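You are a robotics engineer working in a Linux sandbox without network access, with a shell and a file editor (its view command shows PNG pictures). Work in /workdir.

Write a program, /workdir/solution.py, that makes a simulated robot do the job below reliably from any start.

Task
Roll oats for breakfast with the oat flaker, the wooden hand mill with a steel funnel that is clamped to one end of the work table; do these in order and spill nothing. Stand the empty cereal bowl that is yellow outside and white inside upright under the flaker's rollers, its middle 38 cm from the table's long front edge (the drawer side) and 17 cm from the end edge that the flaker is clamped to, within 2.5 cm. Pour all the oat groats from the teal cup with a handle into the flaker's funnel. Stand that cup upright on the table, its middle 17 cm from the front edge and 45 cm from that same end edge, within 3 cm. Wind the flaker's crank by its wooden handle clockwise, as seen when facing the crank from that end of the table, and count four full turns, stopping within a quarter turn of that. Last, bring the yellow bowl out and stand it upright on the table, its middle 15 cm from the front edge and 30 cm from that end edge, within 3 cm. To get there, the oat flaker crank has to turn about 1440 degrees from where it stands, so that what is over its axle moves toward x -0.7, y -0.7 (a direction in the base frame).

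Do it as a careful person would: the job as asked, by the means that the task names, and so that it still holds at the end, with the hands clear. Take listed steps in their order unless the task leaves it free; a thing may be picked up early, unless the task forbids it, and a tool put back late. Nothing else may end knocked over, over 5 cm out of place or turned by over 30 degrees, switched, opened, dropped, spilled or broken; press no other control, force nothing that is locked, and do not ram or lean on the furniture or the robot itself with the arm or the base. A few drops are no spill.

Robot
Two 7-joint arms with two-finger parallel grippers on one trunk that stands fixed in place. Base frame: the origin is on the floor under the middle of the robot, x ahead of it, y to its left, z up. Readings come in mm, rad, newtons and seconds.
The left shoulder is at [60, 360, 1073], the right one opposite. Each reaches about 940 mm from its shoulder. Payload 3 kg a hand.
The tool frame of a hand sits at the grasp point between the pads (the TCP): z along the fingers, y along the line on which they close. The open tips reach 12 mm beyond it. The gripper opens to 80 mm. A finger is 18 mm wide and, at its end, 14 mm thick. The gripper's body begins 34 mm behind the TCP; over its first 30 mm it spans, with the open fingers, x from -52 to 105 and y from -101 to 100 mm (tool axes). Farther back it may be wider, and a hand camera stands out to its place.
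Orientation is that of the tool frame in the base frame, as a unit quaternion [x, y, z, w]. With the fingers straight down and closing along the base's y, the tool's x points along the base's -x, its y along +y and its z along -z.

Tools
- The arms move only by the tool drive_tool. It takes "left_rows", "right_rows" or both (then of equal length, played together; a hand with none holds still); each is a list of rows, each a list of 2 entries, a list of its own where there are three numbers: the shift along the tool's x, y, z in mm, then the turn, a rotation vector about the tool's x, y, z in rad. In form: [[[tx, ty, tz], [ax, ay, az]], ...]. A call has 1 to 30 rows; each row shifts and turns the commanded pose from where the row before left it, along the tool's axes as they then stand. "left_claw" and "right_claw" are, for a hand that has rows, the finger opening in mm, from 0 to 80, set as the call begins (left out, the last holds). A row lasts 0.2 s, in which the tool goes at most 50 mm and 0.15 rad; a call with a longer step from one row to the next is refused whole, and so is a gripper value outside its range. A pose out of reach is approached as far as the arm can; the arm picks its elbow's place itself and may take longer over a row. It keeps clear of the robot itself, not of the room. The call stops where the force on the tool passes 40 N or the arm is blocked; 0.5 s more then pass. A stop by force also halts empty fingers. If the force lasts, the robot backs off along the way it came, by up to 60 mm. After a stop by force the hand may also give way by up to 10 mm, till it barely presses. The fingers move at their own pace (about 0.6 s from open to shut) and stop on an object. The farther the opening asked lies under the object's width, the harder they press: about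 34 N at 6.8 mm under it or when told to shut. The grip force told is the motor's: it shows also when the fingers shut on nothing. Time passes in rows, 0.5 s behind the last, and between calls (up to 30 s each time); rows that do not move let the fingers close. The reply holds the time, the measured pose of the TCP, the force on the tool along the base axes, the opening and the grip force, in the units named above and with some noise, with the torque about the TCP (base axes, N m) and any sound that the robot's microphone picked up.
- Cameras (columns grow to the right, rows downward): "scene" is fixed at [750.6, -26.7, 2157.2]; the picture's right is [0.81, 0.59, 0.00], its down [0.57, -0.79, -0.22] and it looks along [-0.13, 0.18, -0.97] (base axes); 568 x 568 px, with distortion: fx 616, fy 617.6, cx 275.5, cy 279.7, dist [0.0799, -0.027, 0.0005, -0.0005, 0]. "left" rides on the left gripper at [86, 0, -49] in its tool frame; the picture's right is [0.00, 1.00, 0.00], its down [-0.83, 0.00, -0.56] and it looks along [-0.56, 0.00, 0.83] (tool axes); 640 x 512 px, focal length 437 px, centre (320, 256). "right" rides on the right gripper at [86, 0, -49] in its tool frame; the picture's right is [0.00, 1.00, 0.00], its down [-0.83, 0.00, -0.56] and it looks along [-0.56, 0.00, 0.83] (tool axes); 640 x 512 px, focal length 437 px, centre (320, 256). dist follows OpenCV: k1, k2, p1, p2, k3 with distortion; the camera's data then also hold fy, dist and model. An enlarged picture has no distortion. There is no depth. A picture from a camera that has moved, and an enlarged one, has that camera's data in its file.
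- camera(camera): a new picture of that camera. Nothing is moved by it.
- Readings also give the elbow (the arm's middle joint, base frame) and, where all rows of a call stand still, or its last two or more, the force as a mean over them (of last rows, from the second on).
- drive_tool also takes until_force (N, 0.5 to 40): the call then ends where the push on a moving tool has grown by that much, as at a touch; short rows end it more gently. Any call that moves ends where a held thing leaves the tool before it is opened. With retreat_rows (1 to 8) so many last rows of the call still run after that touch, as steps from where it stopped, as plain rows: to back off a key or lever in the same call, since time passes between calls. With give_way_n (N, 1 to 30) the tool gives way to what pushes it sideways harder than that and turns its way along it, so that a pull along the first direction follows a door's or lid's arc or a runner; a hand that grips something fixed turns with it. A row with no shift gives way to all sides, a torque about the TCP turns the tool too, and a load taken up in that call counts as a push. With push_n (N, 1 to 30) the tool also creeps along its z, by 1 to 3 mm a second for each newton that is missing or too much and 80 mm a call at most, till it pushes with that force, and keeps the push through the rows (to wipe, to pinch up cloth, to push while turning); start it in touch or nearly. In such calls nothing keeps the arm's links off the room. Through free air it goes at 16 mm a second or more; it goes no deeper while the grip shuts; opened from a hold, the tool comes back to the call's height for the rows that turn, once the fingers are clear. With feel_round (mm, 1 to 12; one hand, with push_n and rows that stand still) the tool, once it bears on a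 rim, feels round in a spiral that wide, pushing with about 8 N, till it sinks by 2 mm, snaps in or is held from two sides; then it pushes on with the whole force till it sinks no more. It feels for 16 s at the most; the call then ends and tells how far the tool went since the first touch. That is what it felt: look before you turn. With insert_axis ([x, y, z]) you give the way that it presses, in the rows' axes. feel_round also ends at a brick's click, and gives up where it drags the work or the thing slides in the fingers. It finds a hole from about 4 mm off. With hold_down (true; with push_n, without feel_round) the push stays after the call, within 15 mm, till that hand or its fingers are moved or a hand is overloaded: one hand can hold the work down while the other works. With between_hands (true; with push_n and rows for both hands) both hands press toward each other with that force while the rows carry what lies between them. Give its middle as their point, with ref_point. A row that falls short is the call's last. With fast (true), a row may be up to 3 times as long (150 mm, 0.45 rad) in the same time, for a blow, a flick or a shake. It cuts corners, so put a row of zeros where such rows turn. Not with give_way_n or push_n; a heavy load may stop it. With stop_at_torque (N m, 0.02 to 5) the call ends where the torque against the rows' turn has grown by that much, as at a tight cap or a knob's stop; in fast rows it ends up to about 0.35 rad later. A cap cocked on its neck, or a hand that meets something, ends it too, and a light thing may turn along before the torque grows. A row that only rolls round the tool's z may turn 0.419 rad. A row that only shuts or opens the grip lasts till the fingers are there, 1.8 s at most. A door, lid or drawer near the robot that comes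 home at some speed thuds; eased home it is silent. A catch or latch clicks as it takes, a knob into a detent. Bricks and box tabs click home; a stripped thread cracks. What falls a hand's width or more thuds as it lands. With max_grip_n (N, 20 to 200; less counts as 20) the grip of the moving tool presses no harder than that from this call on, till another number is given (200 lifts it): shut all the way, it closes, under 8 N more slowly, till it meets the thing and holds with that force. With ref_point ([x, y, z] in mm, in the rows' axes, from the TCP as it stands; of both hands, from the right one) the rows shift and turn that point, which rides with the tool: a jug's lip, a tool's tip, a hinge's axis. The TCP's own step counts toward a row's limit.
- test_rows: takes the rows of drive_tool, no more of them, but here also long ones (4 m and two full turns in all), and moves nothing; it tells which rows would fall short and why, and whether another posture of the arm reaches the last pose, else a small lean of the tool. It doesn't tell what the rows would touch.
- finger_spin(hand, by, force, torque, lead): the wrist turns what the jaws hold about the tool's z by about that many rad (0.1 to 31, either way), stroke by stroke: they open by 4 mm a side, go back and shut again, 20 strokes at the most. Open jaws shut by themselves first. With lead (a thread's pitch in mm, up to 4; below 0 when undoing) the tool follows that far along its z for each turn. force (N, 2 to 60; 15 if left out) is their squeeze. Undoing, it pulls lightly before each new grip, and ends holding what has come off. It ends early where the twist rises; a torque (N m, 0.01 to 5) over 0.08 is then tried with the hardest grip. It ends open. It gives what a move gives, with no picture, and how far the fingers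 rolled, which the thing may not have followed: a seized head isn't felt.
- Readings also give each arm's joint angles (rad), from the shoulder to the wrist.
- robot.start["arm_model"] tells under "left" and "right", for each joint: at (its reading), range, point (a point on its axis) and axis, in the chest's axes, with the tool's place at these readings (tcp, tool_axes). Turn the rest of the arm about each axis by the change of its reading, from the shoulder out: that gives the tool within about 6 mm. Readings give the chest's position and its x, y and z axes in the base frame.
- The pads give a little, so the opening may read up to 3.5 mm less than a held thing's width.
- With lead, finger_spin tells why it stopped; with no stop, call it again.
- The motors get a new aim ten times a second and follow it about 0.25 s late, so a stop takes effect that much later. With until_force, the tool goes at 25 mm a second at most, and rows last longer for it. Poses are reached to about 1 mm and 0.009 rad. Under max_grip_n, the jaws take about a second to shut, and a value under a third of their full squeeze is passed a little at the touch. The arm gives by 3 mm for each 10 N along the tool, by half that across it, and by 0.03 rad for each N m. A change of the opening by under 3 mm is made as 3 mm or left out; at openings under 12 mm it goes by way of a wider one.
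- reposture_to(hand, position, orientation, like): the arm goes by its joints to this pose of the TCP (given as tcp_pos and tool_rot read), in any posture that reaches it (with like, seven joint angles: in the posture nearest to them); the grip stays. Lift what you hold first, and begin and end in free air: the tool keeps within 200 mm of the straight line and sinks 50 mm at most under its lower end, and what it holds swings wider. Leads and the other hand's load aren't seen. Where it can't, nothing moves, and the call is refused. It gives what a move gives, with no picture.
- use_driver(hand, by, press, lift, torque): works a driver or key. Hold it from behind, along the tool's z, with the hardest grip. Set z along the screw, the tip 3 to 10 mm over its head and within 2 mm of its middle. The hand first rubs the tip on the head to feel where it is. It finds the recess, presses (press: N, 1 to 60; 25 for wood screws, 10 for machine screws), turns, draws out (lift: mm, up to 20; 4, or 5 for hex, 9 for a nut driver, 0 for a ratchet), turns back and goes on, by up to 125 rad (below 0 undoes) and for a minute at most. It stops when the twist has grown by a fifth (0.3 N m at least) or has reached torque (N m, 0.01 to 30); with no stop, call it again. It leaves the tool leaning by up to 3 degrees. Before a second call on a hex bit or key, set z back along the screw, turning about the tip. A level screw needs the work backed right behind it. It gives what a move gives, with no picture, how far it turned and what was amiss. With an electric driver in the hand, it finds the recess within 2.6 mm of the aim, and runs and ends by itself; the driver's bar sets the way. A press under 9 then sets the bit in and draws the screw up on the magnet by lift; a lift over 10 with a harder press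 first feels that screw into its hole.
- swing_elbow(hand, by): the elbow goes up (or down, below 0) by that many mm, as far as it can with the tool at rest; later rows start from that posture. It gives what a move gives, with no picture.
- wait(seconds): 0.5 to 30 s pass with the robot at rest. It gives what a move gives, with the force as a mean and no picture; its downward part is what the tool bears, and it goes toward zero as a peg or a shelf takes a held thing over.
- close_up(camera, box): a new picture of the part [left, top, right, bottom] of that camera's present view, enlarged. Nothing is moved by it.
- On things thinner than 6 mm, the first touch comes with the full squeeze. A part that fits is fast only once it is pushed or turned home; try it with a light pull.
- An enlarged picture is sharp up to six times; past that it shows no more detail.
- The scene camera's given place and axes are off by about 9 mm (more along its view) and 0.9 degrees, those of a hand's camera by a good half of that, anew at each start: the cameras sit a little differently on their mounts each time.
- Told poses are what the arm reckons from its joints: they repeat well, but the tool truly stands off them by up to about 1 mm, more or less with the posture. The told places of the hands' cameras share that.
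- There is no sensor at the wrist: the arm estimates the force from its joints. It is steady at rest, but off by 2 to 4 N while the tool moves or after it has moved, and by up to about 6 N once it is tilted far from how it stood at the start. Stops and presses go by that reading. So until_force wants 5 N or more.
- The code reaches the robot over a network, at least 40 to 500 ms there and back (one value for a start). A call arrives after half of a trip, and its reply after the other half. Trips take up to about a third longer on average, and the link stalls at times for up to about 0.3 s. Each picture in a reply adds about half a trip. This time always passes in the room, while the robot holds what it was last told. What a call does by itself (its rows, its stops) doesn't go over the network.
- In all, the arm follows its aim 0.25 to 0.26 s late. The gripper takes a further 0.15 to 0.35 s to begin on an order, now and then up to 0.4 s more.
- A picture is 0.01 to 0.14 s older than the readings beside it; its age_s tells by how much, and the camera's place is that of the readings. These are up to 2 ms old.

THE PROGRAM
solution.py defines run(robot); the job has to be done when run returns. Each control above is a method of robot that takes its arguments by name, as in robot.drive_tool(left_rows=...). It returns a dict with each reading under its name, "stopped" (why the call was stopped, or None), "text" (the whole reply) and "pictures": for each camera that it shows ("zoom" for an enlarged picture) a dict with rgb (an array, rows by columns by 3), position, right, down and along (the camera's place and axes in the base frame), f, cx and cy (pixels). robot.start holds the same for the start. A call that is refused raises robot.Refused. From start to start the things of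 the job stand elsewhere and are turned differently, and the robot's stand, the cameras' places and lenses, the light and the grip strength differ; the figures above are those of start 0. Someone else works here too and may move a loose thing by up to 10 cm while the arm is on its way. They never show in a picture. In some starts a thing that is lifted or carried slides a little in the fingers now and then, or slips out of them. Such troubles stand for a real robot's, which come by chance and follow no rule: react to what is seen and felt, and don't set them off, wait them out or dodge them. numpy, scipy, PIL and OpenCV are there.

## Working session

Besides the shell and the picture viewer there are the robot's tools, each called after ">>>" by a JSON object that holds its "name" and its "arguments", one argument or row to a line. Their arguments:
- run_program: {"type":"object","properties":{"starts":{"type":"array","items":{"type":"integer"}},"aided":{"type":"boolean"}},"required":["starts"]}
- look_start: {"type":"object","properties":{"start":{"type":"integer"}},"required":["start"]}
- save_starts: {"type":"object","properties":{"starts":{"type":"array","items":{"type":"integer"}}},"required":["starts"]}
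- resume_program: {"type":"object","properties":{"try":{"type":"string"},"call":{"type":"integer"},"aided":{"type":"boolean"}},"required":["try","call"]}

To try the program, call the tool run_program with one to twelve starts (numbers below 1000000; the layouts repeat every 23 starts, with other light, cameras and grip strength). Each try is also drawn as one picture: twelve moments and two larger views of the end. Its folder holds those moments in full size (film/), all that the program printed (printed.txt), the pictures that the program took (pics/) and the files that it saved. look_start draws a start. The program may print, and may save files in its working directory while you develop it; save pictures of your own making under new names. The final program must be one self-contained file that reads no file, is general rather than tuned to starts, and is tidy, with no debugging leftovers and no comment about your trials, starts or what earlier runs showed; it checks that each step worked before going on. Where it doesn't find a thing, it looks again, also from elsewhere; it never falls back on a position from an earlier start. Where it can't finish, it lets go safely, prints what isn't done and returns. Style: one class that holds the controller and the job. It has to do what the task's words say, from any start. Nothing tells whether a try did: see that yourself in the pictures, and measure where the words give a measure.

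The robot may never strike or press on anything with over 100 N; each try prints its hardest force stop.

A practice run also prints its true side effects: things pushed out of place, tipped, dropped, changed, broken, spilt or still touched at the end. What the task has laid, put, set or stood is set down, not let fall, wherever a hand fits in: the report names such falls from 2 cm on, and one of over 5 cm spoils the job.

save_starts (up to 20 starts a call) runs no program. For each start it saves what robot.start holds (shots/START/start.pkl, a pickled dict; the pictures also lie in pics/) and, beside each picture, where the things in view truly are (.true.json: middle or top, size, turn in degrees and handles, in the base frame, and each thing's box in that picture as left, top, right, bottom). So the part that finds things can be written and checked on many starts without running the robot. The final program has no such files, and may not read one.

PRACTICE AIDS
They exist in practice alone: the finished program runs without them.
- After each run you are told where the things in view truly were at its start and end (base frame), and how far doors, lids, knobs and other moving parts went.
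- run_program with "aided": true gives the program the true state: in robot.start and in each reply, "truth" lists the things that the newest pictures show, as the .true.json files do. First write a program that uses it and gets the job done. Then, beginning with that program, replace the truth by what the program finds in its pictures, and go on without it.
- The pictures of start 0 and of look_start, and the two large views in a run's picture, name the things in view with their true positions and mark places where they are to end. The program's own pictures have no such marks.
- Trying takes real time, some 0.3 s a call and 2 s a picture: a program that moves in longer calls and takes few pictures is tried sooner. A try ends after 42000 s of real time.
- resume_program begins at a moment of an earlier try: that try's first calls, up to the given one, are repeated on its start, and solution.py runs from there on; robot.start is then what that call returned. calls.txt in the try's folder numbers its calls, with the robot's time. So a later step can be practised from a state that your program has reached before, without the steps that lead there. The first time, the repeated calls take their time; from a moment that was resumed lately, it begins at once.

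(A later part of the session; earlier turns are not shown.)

```bash
cd /workdir && cat dev/p2_class.py
```

```text
class OatRoller:
    """The controller of both arms, and the job."""

    def __init__(self, robot):
        self.robot = robot
        self.state = dict(robot.start)
        self.chest = shift(robot.start["chest position"])
        self.chest[:3, :3] = np.transpose(robot.start["chest axes"])
        self.arms = {hand: self.arm_model(robot.start["arm_model"][hand]) for hand in HANDS}
        self.command = {hand: self.read_pose(hand) for hand in HANDS}      # in the base frame
        self.table = shift([300, 0, TABLE_HEIGHT]) @ turn(UP, TABLE_HEADING)   # ahead, till it is seen
        self.flaker = FLAKER_SEAT.copy()
        self.mounts = {name: np.eye(4) for name in ("scene",) + HANDS}     # the cameras' errors
        self.things = {}                # poses of the bowl and the cup where they stand
        self.held = None                # hand, kind and the thing's pose in the tool frame
        self.crank_angle = 0.0          # from hanging down, in the way that it is to be wound

    # ---- The arms' geometry ----

    @staticmethod
    def arm_model(told):
        """Each joint as a twist matrix, with the arm's other data as arrays."""
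        arm = {key: np.array(told[key], float) for key in ("at", "range", "point", "axis")}
        arm["axis"] /= norm(arm["axis"], axis=1, keepdims=True)
        arm["twist"] = np.zeros((7, 4, 4))
        for twist, axis, point in zip(arm["twist"], arm["axis"], arm["point"]):
            twist[:3, :3] = np.cross(np.eye(3), axis)
            twist[:3, 3] = np.cross(point, axis)
        x, _, z = np.array(told["tool_axes"])
        arm["tool"] = aim(told["tcp"], z, x)
        return arm

    def forward(self, hand, joints):
        """For each posture: the tool's pose, and the joints' points and axes."""
        arm = self.arms[hand]
        link = inv(self.table) @ self.chest
        angles = (joints - arm["at"]).T[:, :, None, None]
        points, axes = [], []
        for angle, twist, axis, point in zip(angles, arm["twist"], arm["axis"], arm["point"]):
            link = link @ (np.eye(4) + np.sin(angle) * twist + (1 - np.cos(angle)) * (twist @ twist))
            points.append(link[:, :3, :3] @ point + link[:, :3, 3])
            axes.append(link[:, :3, :3] @ axis)
        return link @ arm["tool"], np.stack(points, 1), np.stack(axes, 1)

    def track(self, hand, joints, targets, rounds, damping=1e-5):
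        """Postures that reach the targets by the least joint motion, as the arm itself moves,
        and by how much they miss."""
        low, high = self.arms[hand]["range"].T
        for done in range(rounds + 1):
            tool, points, axes = self.forward(hand, joints)
            twist = np.cross(tool[:, :3, :3], targets[:, :3, :3], axis=1).sum(2) / 2
            error = np.c_[(targets - tool)[:, :3, 3] / 1000, twist]
            if done == rounds:
                return joints, norm((targets - tool)[:, :3] * [100, 100, 100, 1], axis=(1, 2))
            jacobian = np.concatenate([np.cross(axes, tool[:, None, :3, 3] - points) / 1000, axes], 2)
            square = jacobian.transpose(0, 2, 1) @ jacobian + damping * np.eye(6)
            step = (jacobian @ np.linalg.solve(square, error[..., None]))[..., 0]
            step /= np.maximum(1, np.abs(step).max(1, keepdims=True) / 0.4)
            joints = np.clip(joints + step, low, high)

    def body(self, hand, joints, opening=80.0, load=None):
        """Balls that cover the arm, the hand and its load: middles for each posture, and radii."""
        tool, points, axes = self.forward(hand, joints)
        shoulder, upper, elbow, wrist = (points[:, index] for index in (0, 2, 3, 4))
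        forearm = axes[:, 4] * np.sign(((wrist - elbow) * axes[:, 4]).sum(1, keepdims=True))
        links = [(shoulder + upper) / 2, upper, elbow]
        links += [wrist - forearm * back for back in (380, 290, 200, 110)]
        links += [wrist + axes[:, 5] * side for side in (-60, 0, 60)]
        fingers = [[0, side * (opening / 2 + out), z, size]
                   for side in (-1, 1) for out, z, size in ((7, 3, 11), (13, -20, 13))]
        balls = np.vstack([HAND_BALLS, fingers])
        middles = [np.stack(links, 1), apply(tool, balls[:, :3])]
        radii = [[85] * 3, [75] * 4, [62] * 3, balls[:, 3]]
        if load is not None:
            middles.append(apply(tool, load[0]))
            radii.append(load[1])
        return np.concatenate(middles, 1), np.concatenate(radii)

    def obstacles(self, hand, ignore=()):
        """What the hand must keep off: boxes, upright cylinders, and balls on the other arm."""
        boxes = ROOM_BOXES + [self.flaker + np.array(box) for box in FLAKER_BOXES]
        axle = self.flaker + CRANK_CENTRE
        if "crank" in ignore:
            boxes.append((axle + [35, -110, -110], axle + [70, 110, 110]))
        else:
            grip = self.crank_point(self.crank_angle)
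            boxes.append((np.minimum(axle, grip) - [38, 16, 16], np.maximum(axle, grip) + [70, 16, 16]))
        cylinders = [(*self.flaker[:2], FUNNEL_RADIUS + 1, 260, FUNNEL_TOP)]
        for kind, pose in self.things.items():
            if kind not in ignore:
                cylinders.append((*pose[:2, 3], RADIUS[kind] + 1, 0, HEIGHT[kind]))
                if kind == "cup":
                    cylinders += [(*apply(pose, U * out)[:2], 12, 0, 66) for out in (48, 70)]
        other = HANDS[1 - HANDS.index(hand)]
        middles, radii = self.body(other, self.joints(other)[None])
        balls = np.c_[middles[0], radii + 15][radii > 50]
        return np.array(boxes, np.float32), np.array(cylinders, np.float32), np.vstack([balls, [*self.pose(other)[:3, 3], 130]])

    def clearance(self, hand, joints, obstacles, opening=80.0, load=None):
        """For each posture, the least gap to the obstacles and to the arm's own foot."""
        middles, radii = self.body(hand, joints, opening, load)
        boxes, cylinders, balls = obstacles
        x, y, z = np.moveaxis(middles.astype(np.float32), 2, 0)

        def square_gap(box):
            return sum(np.maximum(np.maximum(low - at, at - high), 0) ** 2 for low, high, at in zip(*box, (x, y, z)))

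        gap = np.full(x.shape, np.inf, np.float32)
        for box in boxes:
            gap = np.minimum(gap, square_gap(box))
        for cx, cy, radius, bottom, top in cylinders:
            gap = np.minimum(gap, np.maximum(np.hypot(x - cx, y - cy) - radius, 0) ** 2
                             + np.maximum(np.maximum(bottom - z, z - top), 0) ** 2)
        gap = np.sqrt(gap)
        large = radii > 20
        to_other = norm(middles[:, large, None] - balls[:, :3], axis=3) - balls[:, 3]
        gap[:, large] = np.minimum(gap[:, large], to_other.min(2))
        sx, sy, sz = self.shoulder(hand)
        foot = np.hypot(np.hypot(x - sx, y - sy), np.maximum(z - sz, 0)) - 110
        gap[:, 6:] = np.minimum(gap[:, 6:], foot[:, 6:])
        own = len(radii) - (0 if load is None else len(load[1]))
        over_table = (np.sqrt(square_gap(TABLE_BOX)) - radii)[:, :own]
        return np.minimum((gap - radii).min(1), 1.5 * over_table.min(1))

    def strain(self, hand, joints, gap):
        """How poor postures are: near a joint's end, stretched, folded or near an obstacle."""
        low, high = self.arms[hand]["range"].T
        room = np.minimum(joints - low, high - joints)
        cost = (np.maximum(0.5 - room, 0) ** 2).sum(1) * 10
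        cost += np.maximum(1.05 - joints[:, 3], 0) ** 2 * 12 + np.maximum(joints[:, 5] - 2.2, 0) ** 2 * 5
        cost += np.maximum(np.abs(joints[:, [0, 2, 4]]) - 1.3, 0).sum(1) * 0.3
        cost += np.maximum(1 - gap / GOOD_CLEARANCE, 0) ** 2 * 3
        possible = (room.min(1) > 0.12) & (joints[:, 3] > 0.68) & (gap > MIN_CLEARANCE)
        return np.where(possible, cost, np.inf)

    def shoulder(self, hand):
        return apply(inv(self.table) @ self.chest, self.arms[hand]["point"][0])

    def crank_point(self, angle):
        return self.flaker + CRANK_CENTRE + CRANK_RADIUS * (np.sin(angle) * V - np.cos(angle) * UP)

    # ---- Planning ----
    # A plan is a dict: its cost, the arm's first posture, the posture and the pose at which it
    # ends so far, and whatever its stages have noted in it.

    def plans_here(self, hand, **notes):
        """The one plan that begins where the arm is."""
        joints = self.joints(hand)
        return [dict(notes, hand=hand, cost=0.0, first=joints, joints=joints, pose=self.commanded(hand))]

    def plans_from(self, hand, options, opening=80.0, ignore=()):
        """Plans that begin at the options' poses, in the postures that reach them."""
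        arm = self.arms[hand]
        shoulder = self.shoulder(hand)
        options = [option for option in options if norm(option["pose"][:3, 3] - shoulder) < 950]
        seeds, targets = [], []
        for option in options:
            ahead = heading(self.table[:3, :3] @ (apply(option["pose"], -200 * UP) - shoulder))
            for swivel, roll in product((-0.9, 0.0, 0.9), (-2.7, -0.8, 1.1)):
                seeds.append([ahead * arm["axis"][0, 2] + swivel, -0.1, -swivel, 1.9, 0, 1.2, roll])
                targets.append(option["pose"])
        if not seeds:
            return []
        joints, miss = self.track(hand, np.array(seeds), np.array(targets), 22, damping=1e-3)
        gap = self.clearance(hand, joints, self.obstacles(hand, ignore), opening)
        cost = np.where(miss < 2, self.strain(hand, joints, gap), np.inf)
        cost += np.abs(joints - self.joints(hand)).sum(1) * 0.03
        plans = []
        for index, option in enumerate(options):
            kept = []
            for seed in 9 * index + np.argsort(cost[9 * index:9 * index + 9]):
                if np.isfinite(cost[seed]) and all(norm(joints[seed] - other) > 0.5 for other in kept):
                    kept.append(joints[seed])
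                    plans.append(dict(option, hand=hand, cost=option.get("cost", 0) + cost[seed],
                                      first=joints[seed], joints=joints[seed]))
        return sorted(plans, key=lambda plan: plan["cost"])

    def extend(self, plans, name, options, opening=80.0, carried=None, ignore=(), keep=60):
        """The best plans that go on by one stage. options(plan) yields the stage's ways, each
        as a cost, a list of tool poses (noted under the stage's name) and further notes."""
        grown = [dict(plan, **notes, **{name: way}, cost=plan["cost"] + cost, pose=way[-1], parent=index)
                 for index, plan in enumerate(plans) for cost, way, notes in options(plan)]
        if not grown:
            return []
        hand = plans[0]["hand"]
        obstacles = self.obstacles(hand, ignore + (carried,))
        joints = np.array([plan["joints"] for plan in grown])
        ways = np.array([[plans[plan["parent"]]["pose"]] + plan[name] for plan in grown])
        worst, effort = np.zeros((2, len(grown)))
        if carried:
            balls = thing_balls(carried)
            grips = np.array([plan["grip"] for plan in grown])
        for leg in range(ways.shape[1] - 1):
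            for targets in steps_between(ways[:, leg], ways[:, leg + 1], 35, 0.2):
                alive = np.flatnonzero(np.isfinite(worst))
                if not len(alive):
                    return []
                reached, miss = self.track(hand, joints[alive], targets[alive], 3)
                load = (apply(grips[alive], balls[:, :3]), balls[:, 3]) if carried else None
                gap = self.clearance(hand, reached, obstacles, opening, load)
                jump = np.abs(reached - joints[alive]).max(1)
                strain = self.strain(hand, reached, gap) + np.maximum(jump - 0.3, 0) * 5
                worst[alive] = np.maximum(worst[alive], np.where(miss < 2, strain, np.inf))
                effort[alive] += jump * 0.08
                joints[alive] = reached
        for plan, cost, end in zip(grown, worst + effort, joints):
            plan.update(cost=plan["cost"] + cost, joints=end)
        grown = sorted((plan for plan in grown if np.isfinite(plan["cost"])), key=lambda plan: plan["cost"])
        children, best = {}, []
        for plan in grown:
            children[plan["parent"]] = children.get(plan["parent"], 0) + 1
            if children[plan["parent"]] <= max(3, keep // len(plans)):
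                best.append(plan)
        return best[:keep]

    @staticmethod
    def grips(kind, to_pour=False):
        """The ways to hold a thing, each as a cost and the thing's pose in the tool frame."""
        if kind == "bowl":      # a pinch of its wall, the hand leaning along the rim to lift its camera
            for around, lean, side in product(np.arange(0, 360, 20) * DEG, (0, 20, 40), (1, -1)):
                out = level(around)
                down = -np.sin(BOWL_WALL_SLANT) * out - np.cos(BOWL_WALL_SLANT) * UP
                wall = out * (RADIUS["bowl"] - 2) + UP * HEIGHT["bowl"] + down * 15
                yield abs(lean - 20) / 100, inv(aim(wall, down, side * np.cross(UP, out)) @ turn(V, lean * DEG))
            return
        for off, slope in product((0, 36, -36, 18, -18, 54, -54), (20, 28, 36, 45) if to_pour else (30, 45, 60, 75)):
            along = np.cos(slope * DEG) * level(off * DEG) - np.sin(slope * DEG) * UP
            depth, short = np.interp(slope, (45, 75), (15, 23)), np.interp(slope, (35, 75), (7, 4))
            grasp = aim(UP * (HEIGHT["cup"] - depth) - along * short, along, UP)
            cost = 0.5 * (off % 36 > 0)
            yield cost, inv(grasp)
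            if slope > 70:
                yield cost + 0.3, inv(turn(UP, np.pi) @ grasp)

    def plan_pick(self, hand, kind, to_pour=False):
        """Plans that come up to a thing and grasp it."""
        options = [dict(cost=cost, grip=grip, pose=self.things[kind] @ inv(grip) @ shift(-STANDOFF * UP))
                   for cost, grip in self.grips(kind, to_pour)]
        return self.extend(self.plans_from(hand, options, OPENING[kind]), "approach",
                           lambda plan: [(0, [plan["pose"] @ shift(STANDOFF * UP)], {})],
                           OPENING[kind], ignore=(kind,), keep=80)

    def plan_carry(self, plans, kind, spots):
        """Plans that go on to stand the held thing at one of the spots, and to draw the hand back."""
        def ways(plan):
            start, tool = plan["pose"] @ plan["grip"], inv(plan["grip"])
            here, facing = start[:3, 3], heading(start[:, 0])
            for cost, spot in spots:
                there, spin = spot[:3, 3], wrap(heading(spot[:, 0]) - facing)
                if here[2] > 150:
                    routes = [(0, lifting_way(spot, start)[1::-1])]
                else:
                    aside = np.cross(UP, there - here) / max(norm(there - here), 1.0)
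                    lifted = shift(UP * max(here[2], CARRY_HEIGHT)) @ upright(start)
                    routes = [(extra, [lifted, shift((here + there) / 2 * [1, 1, 0] + aside * bend + UP * height)
                                       @ turn(UP, facing + spin / 2)]) for extra, height, bend in ROUTES]
                for extra, route in routes:
                    way = route + [shift(UP * CARRY_HEIGHT) @ spot, spot]
                    yield cost + extra, [pose @ tool for pose in way], dict(spot=spot)

        plans = self.extend(plans, "carry", ways, WIDTH[kind], kind)
        return self.extend(plans, "retreat", lambda plan: [(0, [plan["pose"] @ shift(-STANDOFF * UP)], {})],
                           OPENING[kind], ignore=(kind,))

    def over_funnel(self, facing, grip):
        """The pose of the upright cup before it is tipped, a little short of the funnel's middle."""
        fingers = level(facing + heading(grip[2]))
        return shift(self.flaker - fingers * 45 + UP * (FUNNEL_TOP + 26)) @ turn(UP, facing)

    def pouring_pose(self, facing, lip, gap, tilt):
        """The cup tilted to pour over its rim at the angle lip from its handle, gap over the funnel."""
        ahead = level(facing + lip)
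        height = FUNNEL_TOP + gap + HEIGHT["cup"] * max(np.cos(tilt), 0)
        return (shift(self.flaker - ahead * LIP_SHORT + UP * height) @ turn(np.cross(UP, ahead), tilt)
                @ shift(-ahead * RADIUS["cup"] - UP * HEIGHT["cup"]) @ turn(UP, facing))

    def plan_raise(self, plans):
        """Plans that go on to bring the held cup over the funnel."""
        def ways(plan):
            start = plan["pose"] @ plan["grip"]
            for spin in np.arange(-120, 121, 15) * DEG:
                high = self.over_funnel(heading(start[:, 0]) + spin, plan["grip"])
                yield 0, [pose @ inv(plan["grip"]) for pose in lifting_way(start, high)], {}

        return self.extend(plans, "raise", ways, WIDTH["cup"], "cup", keep=500)

    def plan_tip(self, plans):
        """Plans that go on to tip the cup over the funnel, clear of its handle, and to right it."""
        def ways(plan):
            facing, tool = heading((plan["pose"] @ plan["grip"])[:, 0]), inv(plan["grip"])
            for off, gap in product((10, -10, 25, -25, 45, -45, 65, -65, 85, -85), (16, 26)):
                lip = wrap(heading(tool[:, 2]) + off * DEG)
                if abs(lip) > 50 * DEG:
                    way = [self.pouring_pose(facing, lip, gap, tilt) @ tool for tilt in np.linspace(0, POUR_TILT, 7)]
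                    yield gap / 30 - 0.5, way, dict(lip=(facing, lip, gap), upright=plan["pose"])

        plans = self.extend(plans, "tip", ways, WIDTH["cup"], "cup")
        return self.extend(plans, "right", lambda plan: [(0, plan["tip"][-2::-1] + [plan["upright"]], {})],
                           WIDTH["cup"], "cup", keep=30)

    def pouring_spots(self):
        """Spots from which one of the hands can take the cup and pour, found from the pour backwards."""
        spots = {}
        for hand in HANDS:
            options = [dict(cost=cost, grip=grip, pose=self.over_funnel(facing, grip) @ inv(grip))
                       for (cost, grip), facing in product(self.grips("cup", True), np.arange(0, 360, 15) * DEG)]
            plans = self.plan_tip(self.plans_from(hand, options, WIDTH["cup"])[:500])
            for plan in self.plan_carry(plans, "cup", self.free_spots("cup")):
                spots.setdefault(plan["spot"].tobytes(), (plan["cost"], plan["spot"]))
        return sorted(spots.values(), key=lambda spot: spot[0])[:12]

    def free_spots(self, kind, cost=0.0, shun=()):
        """Spots on the free part of the table, off the places to shun."""
        return [(cost + norm(place - FREE_PLACES[-1]) / 500, shift(place) @ turn(UP, angle * DEG))
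                for place in FREE_PLACES if all(norm(place - other) > reach for other, reach in shun)
                for angle in range(0, 360, 30 if kind == "cup" else 60)]

    def best_plan(self, planner):
        """The best plan of either hand, or None. planner(hand) gives that hand's plans."""
        plans = []
        for hand in HANDS:
            plans += planner(hand)[:1]
            if plans and plans[0]["cost"] < EASY:
                break
        return min(plans, key=lambda plan: plan["cost"], default=None)

    def crank_pose(self, angle, roll, slant):
        """The tool on the crank's handle: slanted to the axle, and rolled about it."""
        along = np.cos(slant) * U - np.sin(slant) * UP
        return shift(self.crank_point(angle)) @ turn(U, roll) @ aim(-4 * along, along, -U)

    def crank_stroke(self, start, end, roll, slant):
        """The poses of one stroke, in which the hand turns with the handle."""
        return [self.crank_pose(angle, roll + angle - start, slant) for angle in np.linspace(start, end, 10)]

    def plan_crank(self, hand, goal):
        """Plans that take the crank's handle and wind it on to the goal, stroke by stroke."""
        angles = np.linspace(self.crank_angle, goal, max(round((goal - self.crank_angle) / STROKE), 1) + 1)
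        options = [dict(pose=self.crank_pose(angles[0], roll, slant) @ shift(-STANDOFF * UP), hold=(roll, slant))
                   for roll, slant in product(np.arange(-180, 180, 15) * DEG, np.array([35, 45, 55]) * DEG)]
        plans = self.plans_from(hand, options, OPENING["crank"])
        for start, end in zip(angles, angles[1:]):
            plans = self.extend(plans, "stroke",
                                lambda plan: [(0, self.crank_stroke(start, end, *plan["hold"])[::3], {})],
                                OPENING["crank"], ignore=("crank",), keep=40)
        return [dict(plan, cost=plan["cost"] / len(angles) * 10) for plan in plans]
```

```bash
cd /workdir && cat dev/p3_move.py dev/p4_see.py
```

```text
    # ---- Moving ----

    def read_pose(self, hand):
        """The tool's measured pose in the base frame."""
        pose = shift(self.state[hand + "_tcp_pos"])
        pose[:3, :3] = Rotation.from_quat(self.state[hand + "_tool_rot"]).as_matrix()
        return pose

    def pose(self, hand):
        return inv(self.table) @ self.read_pose(hand)

    def commanded(self, hand):
        return inv(self.table) @ self.command[hand]

    def joints(self, hand):
        return np.array(self.state[hand + "_joint angles"], float)

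    def width(self, hand):
        return self.state[hand + "_width"]

    def rows(self, hand, way, step, swing):
        """The rows that lead along a way of tool poses, and the pose after each."""
        poses = [self.commanded(hand)]
        for end in way:
            poses += [pose[0] for pose in steps_between(poses[-1][None], end[None], step, swing)]
        moves = [inv(before) @ after for before, after in zip(poses, poses[1:])]
        return [[move[:3, 3].tolist(), Rotation.from_matrix(move[:3, :3]).as_rotvec().tolist()]
                for move in moves], poses[1:]

    def move(self, hand, way, step=30.0, swing=0.1, give=3.0, **options):
        """Drive the tool along a way. Returns whether it got to within give of the end."""
        rows, poses = self.rows(hand, way, step, swing)
        for first in range(0, len(rows), 30):
            part = rows[first:first + 30]
            self.state.update(self.robot.drive_tool(**{hand + "_rows": part}, **options))
            self.command[hand] = self.table @ poses[first + len(part) - 1]
            off = inv(self.command[hand]) @ self.read_pose(hand)
            if (self.state["stopped"] or norm(off[:3, 3]) > give
                    or Rotation.from_matrix(off[:3, :3]).magnitude() > 0.01 * give):
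                self.command[hand] = self.read_pose(hand)
                return False
        return True

    def set_fingers(self, hand, opening):
        self.state.update(self.robot.drive_tool(**{hand + "_rows": [STILL] * 4, hand + "_claw": opening}))
        if self.state["stopped"]:
            self.command[hand] = self.read_pose(hand)

    def follows(self, hand, way):
        """Whether the arm, as it stands, tells that it can follow this way."""
        rows, _ = self.rows(hand, way, 1000, 2)
        return "fall short" not in self.robot.test_rows(**{hand + "_rows": rows})["text"]

    def travel(self, hand, goal):
        """Bring the empty hand into a posture by its joints, on a way that is clear."""
        start = self.joints(hand)
        ends = np.array([start, goal])
        tools = self.forward(hand, ends)[0]
        routes = [[start, goal]]
        for rise in (100, 200, 320):
            lifted, miss = self.track(hand, ends, shift(UP * rise) @ tools, 12, damping=1e-2)
            routes += [[start, lifted[0], goal], [start, lifted[1], goal], [start, *lifted, goal]]
        routes += [route[:2] + [REST] + route[2:] for route in routes[3::3]] + [[start, REST, goal]]
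        obstacles = self.obstacles(hand)
        wanted = np.minimum(self.clearance(hand, ends, obstacles, self.width(hand)), 60)
        best = None
        for route in routes:
            dense = np.vstack([np.linspace(a, b, 20) for a, b in zip(route, route[1:])])
            gaps = self.clearance(hand, dense, obstacles, self.width(hand))
            along = np.r_[0, np.cumsum(norm(np.diff(self.forward(hand, dense)[0][:, :3, 3], axis=0), axis=1))]
            needed = np.minimum(60, np.minimum(wanted[0] + along / 5, wanted[1] + (along[-1] - along) / 5))
            cost = np.maximum(needed - gaps, 0).max() / 8 + np.abs(np.diff(route, axis=0)).max(1).sum()
            if gaps.min() > min(wanted.min(), 15) - 3 and (best is None or cost < best[0]):
                best = cost, route
        if best is None:
            return False
        for a, b in zip(best[1], best[1][1:]):
            count = int(np.abs(b - a).max() / 1.0) + 1
            for joints in np.linspace(a, b, count + 1)[1:]:
                if not self.reposture(hand, joints):
                    return False
        return True

    def reposture(self, hand, joints):
        target = self.table @ self.forward(hand, joints[None])[0][0]
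        try:
            self.state.update(self.robot.reposture_to(
                hand=hand, position=target[:3, 3].tolist(), like=joints.tolist(),
                orientation=Rotation.from_matrix(target[:3, :3]).as_quat().tolist()))
        except self.robot.Refused:
            return False
        there = not self.state["stopped"] and norm((self.read_pose(hand) - target)[:3, 3]) < 3
        self.command[hand] = target if there else self.read_pose(hand)
        return there

    def rest(self, *hands):
        """Draw these arms, or both, in and out of the way."""
        for hand in hands or sorted(HANDS, key=lambda hand: -self.pose(hand)[2, 3]):
            if np.abs(self.joints(hand) - REST).max() > 0.25 and not self.travel(hand, REST):
                self.move(hand, [shift(UP * 80) @ self.commanded(hand)], step=15, until_force=12)
                if not self.travel(hand, REST):
                    raise RuntimeError(f"the {hand} arm has no clear way back")
    # ---- Seeing ----

    def view(self, name, picture=None):
        """A camera's picture as layers that bring out the things, with the camera's data."""
        picture = picture or self.robot.camera(camera=name)["pictures"][name]
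        rgb = cv2.GaussianBlur(np.asarray(picture["rgb"], np.float32), (0, 0), 0.7) + 8
        red, green, blue = cv2.split(rgb)
        total = red + green + blue
        view = dict(name=name, told=aim(picture["position"], np.array(picture["along"]), np.array(picture["right"])),
                    focal=np.array([picture["f"], picture.get("fy", picture["f"])]),
                    centre=np.array([picture["cx"], picture["cy"]]) - 0.5, dist=picture.get("dist", (0, 0)),
                    colour=np.log(rgb), light=np.log(total), blue=np.log(blue),
                    teal=(np.minimum(green, blue) - red) / (total + 30), grey=(blue - red) / (blue + red))
        if name in HANDS:
            view["opening"] = self.width(name)
            view["pads"] = view["light"].copy()
            hidden = np.zeros(total.shape, np.uint8)
            for side in (-1, 1):
                corners = [[x, side * (view["opening"] / 2 + y), z] for x in (-12, 12)
                           for y, z in ((-2, 15), (17, 15), (-2, -25), (30, -25))]
                outline = self.pixels(view, apply(self.owner_pose(view, "hand"), np.array(corners)))
                cv2.fillConvexPoly(hidden, cv2.convexHull(outline.astype(np.int32)), 1)
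            for layer in ("colour", "light", "blue", "teal", "grey"):
                view[layer][hidden > 0] = np.nan
        return view

    def eye(self, view):
        """The camera's true pose, as far as it is known."""
        return inv(self.table) @ view["told"] @ self.mounts[view["name"]]

    def owner_pose(self, view, owner):
        """The pose of the table, of the flaker, or of the hand that took the picture."""
        if owner == "hand":
            return inv(self.table) @ view["told"] @ inv(CAMERA)
        return shift(self.flaker) if owner == "flaker" else np.eye(4)

    def pixels(self, view, points):
        local = apply(inv(self.eye(view)), points)
        flat = local[..., :2] / np.maximum(local[..., 2:], 1e-3)
        square = np.minimum((flat ** 2).sum(-1, keepdims=True), 2)
        flat = flat * (1 + view["dist"][0] * square + view["dist"][1] * square ** 2)
        return np.clip(flat * view["focal"] + view["centre"], -2000, 2000).astype(np.float32)

    def sample(self, view, layer, points):
        """A layer's values where the points show; NaN where they are not in sight."""
        where = self.pixels(view, points).reshape(-1, points.shape[-2], 2)
        parts = [cv2.remap(view[layer], where[first:first + 30000], None, cv2.INTER_LINEAR,
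                           borderMode=cv2.BORDER_CONSTANT, borderValue=(np.nan,) * 4)
                 for first in range(0, len(where), 30000)]
        return np.concatenate(parts).reshape(points.shape[:-1] + view[layer].shape[2:])

    def contrast(self, view, layer, points, across, full):
        """For each point, by what share of full the layer drops from -across to +across."""
        drop = self.sample(view, layer, points - across) - self.sample(view, layer, points + across)
        return np.clip((norm(drop, axis=-1) if layer == "colour" else drop) / full, -0.3, 1)

    def pad_edges(self, view):
        """Edges of the dark finger pads: points, the way into the dark, and the way along."""
        edges = []
        for side in (-1, 1):
            back = side * (view["opening"] / 2 + PAD_THICKNESS)
            edges += [([PAD_SIDE, back, z], -side * V, UP) for z in np.linspace(PAD_HEEL + 2, PAD_TIP - 2, 7)]
            edges += [([PAD_SIDE, back - side * y, PAD_TIP], -UP, V) for y in np.linspace(2, 7, 5)]
        return np.array(edges, float).transpose(1, 0, 2)

    def table_edges(self, view):
        """The table's outline near its corner, as the camera sees it: points, out and along."""
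        eye = self.eye(view)[:3, 3]
        edges = [([u, 0, -TABLE_THICKNESS * (eye[1] < 0)], -V, U) for u in np.arange(30, 700, 25)]
        edges += [([0, v, -TABLE_THICKNESS * (eye[0] < 0)], -U, V) for v in np.arange(30, 330, 15)]
        return np.array(edges, float).transpose(1, 0, 2)

    @staticmethod
    def funnel_edges():
        """The funnel's rim, on the flaker: points, out and along."""
        out = level(np.arange(40) * 9 * DEG)
        return np.array([out * FUNNEL_RADIUS + UP * FUNNEL_TOP, out, np.cross(UP, out)])

    @staticmethod
    def hub_edges():
        """The outline of the crank's steel hub, on the flaker: points, out and along."""
        out = np.roll(level(np.arange(24) * 15 * DEG), 1, axis=1)
        return np.array([HUB_FACE + out * HUB_RADIUS, out, np.cross(U, out)])

    def find_pads(self, views):
        """Set a hand camera's place by where the hand's own finger pads show."""
        name = views[0]["name"]
        for reach, step in ((21, 1.6), (2, 0.5)):
            offsets = grid(reach, step, 3)
            score = 0
            for view in views:
                points, across, _ = self.pad_edges(view)
                hand = self.owner_pose(view, "hand")
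                moved = apply(hand, points) - (offsets @ self.eye(view)[:3, :3].T)[:, None]
                score += share(self.contrast(view, "pads", moved, across @ hand[:3, :3].T * step, 0.6), 1.0)
            self.mounts[name] = self.mounts[name] @ shift(offsets[score.argmax()])
            if step > 1:
                quality = score.max() / len(views)
        return quality

    def find_funnel(self, view, near, reach):
        """The likeliest places of the flaker, by the funnel's dark steel disc, with their scores."""
        rim, out, _ = self.funnel_edges()[:, ::2]
        places = near + grid(reach, 4 if reach > 100 else 2)
        edge = share(self.contrast(view, "grey", places[:, None] + rim, out * 4.5, 0.2), 0.8)
        places, edge = places[edge > 0.3], edge[edge > 0.3]
        if not len(places):
            return []
        inside = self.sample(view, "light", places[:, None] + np.vstack([rim - out * 14, rim - out * 32]))
        around = np.nan_to_num(self.sample(view, "light", places[:, None] + rim + out * 25), nan=6).mean(1)
        score = edge * np.minimum(((inside < around[:, None]).mean(1) + 0.1) / 0.6, 1)
        found = []
        for index in np.argsort(-score)[:300]:
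            if all(norm(places[index] - place) > 40 for _, place in found):
                found.append((score[index], places[index]))
        return found[:3]

    def find_heading(self, views):
        """Turn the table's frame about the flaker till its edges lie on those in the pictures."""
        angles = np.arange(-20, 20.1, 0.4) * DEG
        turns = np.array([shift(self.flaker) @ turn(UP, angle) @ shift(-self.flaker) for angle in angles])
        score = 0
        for view in views:
            points, out, _ = self.table_edges(view)
            score += np.nansum(self.contrast(view, "colour", apply(turns, points), out * 7, 0.35), 1)
        self.table = self.table @ turns[score.argmax()]

    def sight_edges(self, view, owner, layer, edges, reach):
        """Rays from the camera to the strongest steps of a layer within reach across the edges."""
        points, across, along = edges
        pose = self.owner_pose(view, owner)
        offsets = np.linspace(-reach, reach, 41)
        length = {"table": 8.0, "flaker": 2.0, "hand": 0.4}[owner]
        spots = points[:, None] + across[:, None] * offsets[:, None]
        profile = sum(self.sample(view, layer, apply(pose, spots + along[:, None] * length * side))
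                      for side in (-1, -0.5, 0, 0.5, 1)) / 5
        drop = profile[:, :-4] - profile[:, 4:]
        drop = norm(drop, axis=-1) if layer == "colour" else drop
        seen = np.isfinite(drop).all(1)
        found = spots[seen, drop[seen].argmax(1) + 2]
        rays = apply(inv(self.eye(view)) @ pose, found)
        return view, owner, points[seen], along[seen], rays / norm(rays, axis=1, keepdims=True)

    def adjust(self, views):
        """Fit the table, the flaker's seat and the cameras' mounts to the edges in the pictures.
        Returns for the table, the flaker and the hands what share of their edges then fits."""
        def misses(values, sights):
            self.table = shift(values[:3] + UP * TABLE_HEIGHT) @ turn(UP, values[3])
            self.flaker = FLAKER_SEAT + [*values[4:6], 0]
            for name, error in zip(self.mounts, values[6:].reshape(3, 6)):
                self.mounts[name] = shift(error[:3]) @ turn(error[3:])
            result = []
            for view, owner, points, along, rays in sights:
                local = inv(self.eye(view)) @ self.owner_pose(view, owner)
                normal = np.cross(apply(local, points), along @ local[:3, :3].T)
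                result.append((normal * rays).sum(1) / norm(normal, axis=1) * view["focal"][0])
            return result

        spread = np.r_[1e4, 1e4, 1, 10, 1, 4, 6, 6, 12, [0.6 * DEG] * 3, ([3, 3, 6] + [0.35 * DEG] * 3) * 2]
        values = np.concatenate([self.table[:3, 3] - UP * TABLE_HEIGHT, [heading(self.table[:, 0])],
                                 (self.flaker - FLAKER_SEAT)[:2]]
                                + [np.r_[mount[:3, 3], Rotation.from_matrix(mount[:3, :3]).as_rotvec()]
                                   for mount in self.mounts.values()])
        for reach in (14, 8, 5):
            sights = []
            for view in views:
                sights.append(self.sight_edges(view, "table", "colour", self.table_edges(view), reach))
                if self.faces(view, FUNNEL_TOP * UP, UP):
                    sights.append(self.sight_edges(view, "flaker", "grey", self.funnel_edges(), reach * 0.7))
                if self.faces(view, HUB_FACE, -U):
                    sights.append(self.sight_edges(view, "flaker", "grey", self.hub_edges(), reach * 0.6))
                if view["name"] in HANDS:
                    sights.append(self.sight_edges(view, "hand", "pads", self.pad_edges(view), 2))
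            values = least_squares(lambda x: np.r_[np.arcsinh(np.concatenate(misses(x, sights))) / 2, x / spread],
                                   values, x_scale=np.minimum(spread, np.r_[5, 5, 5, DEG, [10] * 20]), max_nfev=30).x
            result = misses(values, sights)
        return {owner: np.mean(np.abs(np.concatenate(
            [[9]] + [miss for miss, sight in zip(result, sights) if sight[1] == owner])) < 2)
            for owner in ("table", "flaker", "hand")}

    def faces(self, view, point, normal):
        """Whether the camera looks squarely enough at a round part of the flaker to see its outline."""
        way = self.eye(view)[:3, 3] - self.flaker - point
        return way @ normal > 0.84 * norm(way)

    def find_crank(self, view):
        """The crank's angle, by both edges of its bent steel arm, and how well they show."""
        length = np.linspace(16, 84, 16)
        middle = np.c_[np.full(16, 7.0), np.abs(length - 50) * 0.26 - 13, -length]
        points, across = np.vstack([middle + 5 * V, middle - 5 * V]), np.repeat([2.5 * V, -2.5 * V], 16, 0)
        angles = self.crank_angle + np.arange(-180, 180) * DEG
        scores = []
        for angle in angles:
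            pose = shift(self.flaker + HUB_FACE) @ turn(U, angle)
            scores.append(share(self.contrast(view, "colour", apply(pose, points), across @ pose[:3, :3].T, 0.5), 0.8))
        scores = np.convolve(np.tile(scores, 3), np.hanning(9) / 4, "same")[360:720]
        return angles[scores.argmax()], scores.max()

    def rim_score(self, view, kind, poses, width):
        """How well the bowl's or the cup's rim shows with the thing at each of these poses."""
        out = level(np.arange(36) * 10 * DEG)
        top, across = UP * HEIGHT[kind], out @ poses[0, :3, :3].T * width
        if kind == "bowl":
            return self.contrast(view, "blue", apply(poses, top + out * BOWL_WHITE), across, 0.45)
        outline = self.contrast(view, "teal", apply(poses, top + out * RADIUS["cup"]), across, 0.22)
        mouth = self.contrast(view, "light", apply(poses, top + out * CUP_MOUTH), -across, 0.5)
        rim, around = (self.sample(view, "teal", apply(poses, top + out * radius)) for radius in (32.5, 45))
        mouth *= np.clip(np.maximum(rim / 0.04, (rim - around) / 0.12), 0, 1)
        return np.maximum(outline, mouth)

    def search(self, views, kind, near, reach, least=0.6):
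        """The best place for a thing within reach of a pose, shifted level, and its score.
        least is the share of the rim that has to be in sight for a full score."""
        best = near
        for span, step, width in ((reach, 4 if reach > 150 else 2, 3.0), (4, 0.5, 1.2)):
            poses = np.tile(best, (len(grid(span, step)), 1, 1))
            poses[:, :3, 3] += grid(span, step)
            scores = np.array([share(self.rim_score(view, kind, poses, width), least) for view in views])
            index = (np.maximum(scores, 0) ** 2).sum(0).argmax()
            best = poses[index]
            if step > 1:
                quality = scores[:, index].max()
        return best, quality

    def handle_heading(self, views, cup):
        """The cup's pose turned about its axis to where its handle shows."""
        poses = np.array([cup @ turn(UP, angle) for angle in np.arange(-180, 180, 2) * DEG])
        score = 0
        for view in views:
            middle, left, right = (np.clip(self.sample(view, "teal", apply(poses, CUP_HANDLE + V * side)), -0.1, 0.1)
                                   for side in (0, 11, -11))
            score += np.nansum(2 * middle - left - right, 1)
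        score = np.convolve(np.tile(score, 3), np.hanning(9), "same")[len(poses):-len(poses)]
        return poses[score.argmax()]


    def fit_held(self, views):
        """Where the held thing's rim shows it to sit in the fingers, and how well it shows."""
        hand, kind, grip = self.held
        spread = np.r_[[4.0] * 3, [6 * DEG] * 3]
        mean, scatter = np.zeros(6), np.diag(spread ** 2)
        random = np.random.default_rng(0)
        for width in np.linspace(3, 1, 9):
            tries = random.multivariate_normal(mean, scatter, 1500)
            tries[0] = mean
            grips = np.tile(np.eye(4), (len(tries), 1, 1))
            grips[:, :3, :3], grips[:, :3, 3] = Rotation.from_rotvec(tries[:, 3:]).as_matrix(), tries[:, :3]
            grips = grips @ grip
            scores = np.array([share(self.rim_score(view, kind, self.pose(hand) @ grips, width), 0.3)
                               for view in views])
            merit = (np.maximum(scores, 0) ** 2).sum(0) - 0.012 * ((tries / spread) ** 2).sum(1)
            best = tries[np.argsort(-merit)[:80]]
            mean, scatter = best.mean(0), np.cov(best.T) * 1.5
        return grips[0], scores[:, 0].max()

    def groats_in(self, view, cup):
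        """What share of the cup's inside, as far as it shows, is brown and not teal."""
        ring = level(np.arange(24) * 15 * DEG)
        points = np.vstack([ring * radius + UP * height for radius, height in
                            ((8, 6), (16, 6), (24, 6), (27, 15), (28, 25), (29, 35), (30, 45), (30, 55))])
        eye = apply(inv(cup), self.eye(view)[:3, 3])
        at_mouth = points + (eye - points) * ((HEIGHT["cup"] - points[:, 2:]) / (eye[2] - points[:, 2:]))
        teal = self.sample(view, "teal", apply(cup, points[norm(at_mouth[:, :2], axis=1) < CUP_MOUTH - 3]))
        return (teal < -0.1).sum() / max(np.isfinite(teal).sum(), 1)
```

```bash
cd /workdir && cat dev/p5_job.py
```

```text
    # ---- Looking about ----

    def look_at(self, hand, target, distance, slopes, headings=range(0, 360, 45)):
        """Point a hand's camera at a target from where the arm does so with ease. Returns a list
        with the view, or an empty one."""
        options = []
        for slope, ahead, roll in product(slopes, headings, range(0, 360, 60)):
            along = np.cos(slope * DEG) * level(ahead * DEG) - np.sin(slope * DEG) * UP
            eye = aim(target - along * distance, along, level((ahead - 90) * DEG)) @ turn(UP, roll * DEG)
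            options.append(dict(pose=eye @ inv(CAMERA)))
        for plan in self.plans_from(hand, options)[:4]:
            if self.travel(hand, plan["first"]):
                return [self.view(hand)]
        return []

    def glances(self, target):
        """Views of the table round a target: one more, from another place, whenever it is asked for."""
        self.rest()
        yield self.view("scene")
        for offset, hand in product((0 * U, 200 * U, 150 * V, -150 * V), HANDS):
            self.rest(HANDS[1 - HANDS.index(hand)])
            yield from self.look_at(hand, target + offset, 560, (60, 75, 90))

    def look_at_crank(self):
        """A view of the crank from the table's end, as a list with the view or an empty one."""
        for hand in HANDS[::-1]:
            views = self.look_at(hand, self.flaker + HUB_FACE, 220, (0, 12, 24), (-20, 0, 20))
            if views:
                return views
        return []

    def survey(self):
        """Find the flaker and the table's edges, and with them the errors of the cameras' places."""
        pictures = self.robot.start["pictures"]
        views = []
        for hand in HANDS:
            wide = self.view(hand, pictures[hand])
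            self.set_fingers(hand, 40)
            self.find_pads([wide, self.view(hand)])
            views.append(self.view(hand))
        for view in chain([self.view("scene", pictures["scene"])], self.glances(self.flaker)):
            guess = self.table
            for score, place in self.find_funnel(view, self.flaker, 480):
                self.table = guess @ shift(place - self.flaker)
                if score > 0.4 and self.survey_from_near(views):
                    return
                self.table, self.flaker = guess, FLAKER_SEAT.copy()
        raise RuntimeError("the flaker is not to be seen")

    def survey_from_near(self, views):
        """Look at what may be the flaker and at the table's corner. Returns whether all fits."""
        self.rest("right")
        above = self.look_at("left", self.flaker + UP * FUNNEL_TOP, 320, (66, 78, 90))
        found = self.find_funnel(above[0], self.flaker, 80) if above else []
        if not found or found[0][0] < 0.5:
            return False
        self.table = self.table @ shift(found[0][1] - self.flaker)
        self.rest("left")
        views = views + above + [self.view("scene")] + self.look_at("right", np.array([180, 140, 0]), 560, (60, 75, 90))
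        self.rest("right")
        self.find_heading(views)
        self.adjust(views)
        views += self.look_at_crank()
        return min(self.adjust(views).values()) > 0.4

    def locate(self):
        """Find where the bowl and the cup stand now."""
        missing = list(RADIUS)
        for view in self.glances(WORK_MIDDLE):
            missing = [kind for kind in missing if not self.sight(view, kind, shift(WORK_MIDDLE), 400, slack=14)]
            if not missing:
                return self.rest()
        raise RuntimeError(f"the {missing[0]} is not to be seen standing on the table")

    def sight(self, view, kind, near, reach, slack=0, least=0.6):
        """Note where a view shows a thing, unless that is within slack of where it is known to
        be. Returns whether it shows."""
        pose, score = self.search([view], kind, near, reach, least)
        if score < 0.55:
            return False
        if kind not in self.things or apart(pose, self.things[kind]) > slack:
            self.things[kind] = self.handle_heading([view], pose) if kind == "cup" else pose
        return True

    # ---- Handling the bowl and the cup ----

    def grasp(self, hand, kind):
        """Shut the fingers. Returns whether they hold something as wide as the thing."""
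        self.set_fingers(hand, 0)
        return self.holds(hand, kind)

    def holds(self, hand, kind):
        return abs(self.width(hand) - WIDTH[kind]) < (7 if kind == "cup" else 5)

    def withdraw(self, hand, kind):
        """Open the fingers and draw the hand back along them."""
        self.set_fingers(hand, OPENING[kind])
        self.held = None
        self.command[hand] = self.read_pose(hand)
        self.move(hand, [self.commanded(hand) @ shift(-STANDOFF * UP)], step=18)

    def pick(self, plan, kind):
        """Take a thing as planned, looking on the way whether it is still there, and lift it."""
        hand, planned = plan["hand"], self.things[kind]
        self.set_fingers(hand, OPENING[kind])
        if not self.travel(hand, plan["first"]):
            return False
        for reach, least, back in ((130, 0.6, 45), (30, 0.35, 0)):
            there = self.sight(self.view(hand), kind, self.things[kind], reach, least=least)
            moved = inv(planned) @ self.things[kind]
            if not there or norm(moved[:3, 3]) > 18 or abs(heading(moved[:, 0])) > 20 * DEG:
                self.move(hand, [plan["approach"][0] @ shift(-STANDOFF * UP)])
                return False
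            grasp = self.things[kind] @ inv(plan["grip"])
            way = [grasp @ shift(-45 * UP), grasp @ shift(-back * UP)]
            if not self.move(hand, way, step=15, **({} if back else dict(until_force=10))):
                self.withdraw(hand, kind)
                return False
        if self.grasp(hand, kind):
            self.held = hand, kind, inv(self.pose(hand)) @ self.things[kind]
            self.move(hand, [shift(UP * CARRY_HEIGHT) @ self.commanded(hand)], step=10)
            if self.holds(hand, kind):
                return True
        self.withdraw(hand, kind)
        return False

    def check_grip(self):
        """See how the held thing sits in the fingers. Returns the plan that begins so, in a list
        that is empty if the thing is gone."""
        hand, kind, grip = self.held
        if not self.holds(hand, kind):
            return []
        seen, score = self.fit_held([self.view(hand), self.view("scene")])
        if score > 0.55:
            self.held = hand, kind, seen
        return self.plans_here(hand, grip=self.held[2])

    def set_down(self, spots):
        """Carry the held thing to the best of the spots, or else to a free one, stand it there
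        by touch and let go. Returns whether it stands."""
        hand, kind, _ = self.held
        for _ in range(3):
            here = self.check_grip()
            if not here:
                self.withdraw(hand, kind)
                return False
            plans = self.plan_carry(here, kind, spots) or self.plan_carry(here, kind, self.free_spots(kind))
            if plans and self.move(hand, plans[0]["carry"][:-1], step=22, swing=0.08) and self.check_grip():
                return self.lower(plans[0]["spot"])
        raise RuntimeError(f"there is no way to set the {kind} down")

    def lower(self, spot):
        """Lower the held thing upright onto a spot till the table bears it, and let go."""
        hand, kind, grip = self.held
        standing = spot @ inv(grip)
        self.move(hand, [shift(UP * 22) @ standing], step=10)
        for force in (6, 9):
            self.move(hand, [shift(-UP * 10) @ standing], step=3, until_force=force)
            if (self.pose(hand) @ grip)[2, 3] < 4 or not self.holds(hand, kind):
                break
        self.things[kind] = upright(self.pose(hand) @ grip)
        self.withdraw(hand, kind)
        return self.sight(self.view(hand), kind, self.things[kind], 40)

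    def transfer(self, kind, spots):
        """Move a thing to one of the spots. Returns whether either hand has a way to try it."""
        plan = self.best_plan(lambda hand: self.plan_carry(self.plan_pick(hand, kind), kind, spots))
        if plan and self.pick(plan, kind):
            self.set_down(spots)
        return plan is not None

    def off_place(self, kind, place):
        return norm(apply(self.things[kind], CUP_MIDDLE * (kind == "cup")) - place)

    def stand(self, kind, place):
        """See to it that a thing stands at a place. What is in the way is moved aside, and what
        no hand can bring there at once goes by way of a free spot."""
        other = "cup" if kind == "bowl" else "bowl"
        for attempt in range(ATTEMPTS + 1):
            self.locate()
            if self.off_place(kind, place) < (10 if attempt < 2 else 16):
                return
            if attempt < ATTEMPTS and not self.transfer(kind, spots_at(kind, place)):
                here = self.things[kind][:3, 3]
                near = min(self.off_place(other, here), self.off_place(other, place)) < 170
                if not (near and self.transfer(other, self.free_spots(other, shun=[(here, 170), (place, 170)]))
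                        or self.transfer(kind, self.free_spots(kind, shun=[(here, 50)]))):
                    break
        raise RuntimeError(f"the {kind} could not be brought to its place")

    # ---- Pouring ----

    def pour(self):
        """Empty the cup into the funnel and stand it down again. If it cannot well be poured
        from where it stands, it is first stood where it can."""
        ends = spots_at("cup", CUP_PLACE) + self.free_spots("cup", cost=1.5)
        moves = 0
        for _ in range(ATTEMPTS):
            self.stand("bowl", BOWL_UNDER_ROLLERS)
            plan = self.best_plan(lambda hand: self.plan_carry(
                self.plan_tip(self.plan_raise(self.plan_pick(hand, "cup", True))), "cup", ends))
            if plan is None or (plan["cost"] > EASY + 1 and not moves):
                moves += 1
                if self.transfer("cup", self.pouring_spots()) or plan is None and self.transfer(
                        "cup", self.free_spots("cup", shun=[(self.things["cup"][:3, 3], 50)])):
                    continue
            if plan is None:
                break
            if self.pick(plan, "cup"):
                emptied = self.tip_out(ends)
                self.set_down(ends if emptied else self.pouring_spots())
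                if emptied:
                    return
        raise RuntimeError("the cup could not be emptied into the funnel")

    def tip_out(self, ends):
        """Raise the held cup over the funnel, tip it and right it. Returns whether it is empty."""
        hand = self.held[0]
        plans = self.plan_carry(self.plan_tip(self.plan_raise(self.check_grip())), "cup", ends)
        if not plans or not self.move(hand, plans[0]["raise"], step=22, swing=0.08):
            return False
        for _ in range(3):
            plans = self.plan_tip(self.check_grip())
            plan = next((plan for plan in plans if self.follows(hand, plan["tip"])), None)
            if plan is None:
                return False

            def tilted(start, end):
                return [self.pouring_pose(*plan["lip"], tilt) @ inv(plan["grip"])
                        for tilt in np.linspace(start, end, int(abs(end - start) / (5 * DEG)) + 2)]

            if not (self.move(hand, tilted(0, 70 * DEG), step=12) and
                    self.move(hand, tilted(70 * DEG, POUR_TILT), swing=0.03)):
                self.move(hand, [plan["upright"]], step=12, swing=0.08)
                return False
            self.state.update(self.robot.wait(seconds=2))
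            self.move(hand, tilted(POUR_TILT, 80 * DEG))
            empty = self.holds(hand, "cup") and self.groats_in(self.view(hand), self.pose(hand) @ plan["grip"]) < 0.08
            self.move(hand, tilted(80 * DEG, 0) + [plan["upright"]])
            if empty:
                return True
        return False

    # ---- Winding ----

    def see_crank(self):
        """Look how the crank stands, counting whole turns as they are known."""
        for _ in range(2):
            self.rest()
            for view in self.look_at_crank():
                angle, score = self.find_crank(view)
                if score > 0.5:
                    self.crank_angle = angle
                    return
        raise RuntimeError("the crank is not to be seen")

    def wind(self):
        """Wind the crank by its turns, taking the handle anew for each stroke."""
        self.stand("cup", CUP_PLACE)
        self.stand("bowl", BOWL_UNDER_ROLLERS)
        self.see_crank()
        goal = self.crank_angle + CRANK_TURNS * 2 * np.pi
        for _ in range(ATTEMPTS):
            self.rest()
            plan = self.best_plan(lambda hand: self.plan_crank(hand, goal))
            if plan is None:
                break
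            self.set_fingers(plan["hand"], OPENING["crank"])
            if self.travel(plan["hand"], plan["first"]):
                while self.crank_angle < goal - 10 * DEG and self.stroke(plan["hand"], plan["hold"], goal):
                    pass
                self.withdraw(plan["hand"], "crank")
            self.see_crank()
            if self.crank_angle > goal - 25 * DEG:
                return
        raise RuntimeError("the crank could not be wound all the way")

    def stroke(self, hand, hold, goal):
        """Take the handle, wind it on by one stroke and let go. Returns whether all went well."""
        left = goal - self.crank_angle
        way = self.crank_stroke(self.crank_angle, self.crank_angle + left / max(round(left / STROKE), 1), *hold)
        if not (self.move(hand, way[:1], step=15, swing=0.14) and self.grasp(hand, "crank")):
            return False
        wound = self.move(hand, way[1:], swing=0.14, give=9) and self.holds(hand, "crank")
        _, aside, up = apply(self.pose(hand), 4 * UP) - self.flaker - CRANK_CENTRE
        self.crank_angle += wrap(np.arctan2(aside, -up) - self.crank_angle)
        self.set_fingers(hand, OPENING["crank"])
        return wound

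    # ---- The job ----

    def bring_out(self):
        """Stand the bowl at its last place, and see that the cup still stands at its own."""
        for kind, place in (("cup", CUP_PLACE), ("bowl", BOWL_PLACE)) * 2:
            self.stand(kind, place)

    def let_go(self):
        """Stand down what is still held, straight below if that is on the table, and draw back."""
        if self.held:
            hand, kind, grip = self.held
            thing = self.pose(hand) @ grip
            plans = self.plan_carry(self.plans_here(hand, grip=grip), kind, self.free_spots(kind))
            if plans and self.move(hand, plans[0]["carry"][:-1], step=22, swing=0.08):
                self.lower(plans[0]["spot"])
            elif min(thing[:2, 3]) > 30 and thing[2, 3] < 120:
                self.lower(upright(thing))
        if not self.held:
            self.rest()

    def run(self):
        steps = [("finding the table and the flaker", self.survey),
                 ("standing the bowl under the rollers", lambda: self.stand("bowl", BOWL_UNDER_ROLLERS)),
                 ("pouring the groats into the funnel", self.pour),
                 ("standing the cup at its place", lambda: self.stand("cup", CUP_PLACE)),
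                 ("winding the crank", self.wind),
                 ("bringing the bowl out", self.bring_out)]
        for index, (_, step) in enumerate(steps):
            try:
                step()
            except (RuntimeError, self.robot.Refused) as trouble:
                print(f"Stopped: {trouble}. Not done: {'; '.join(name for name, _ in steps[index:])}.")
                self.let_go()
                return
        print("Done: the oats are rolled, and the cup and the bowl stand at their places.")


def run(robot):
    OatRoller(robot).run()
```

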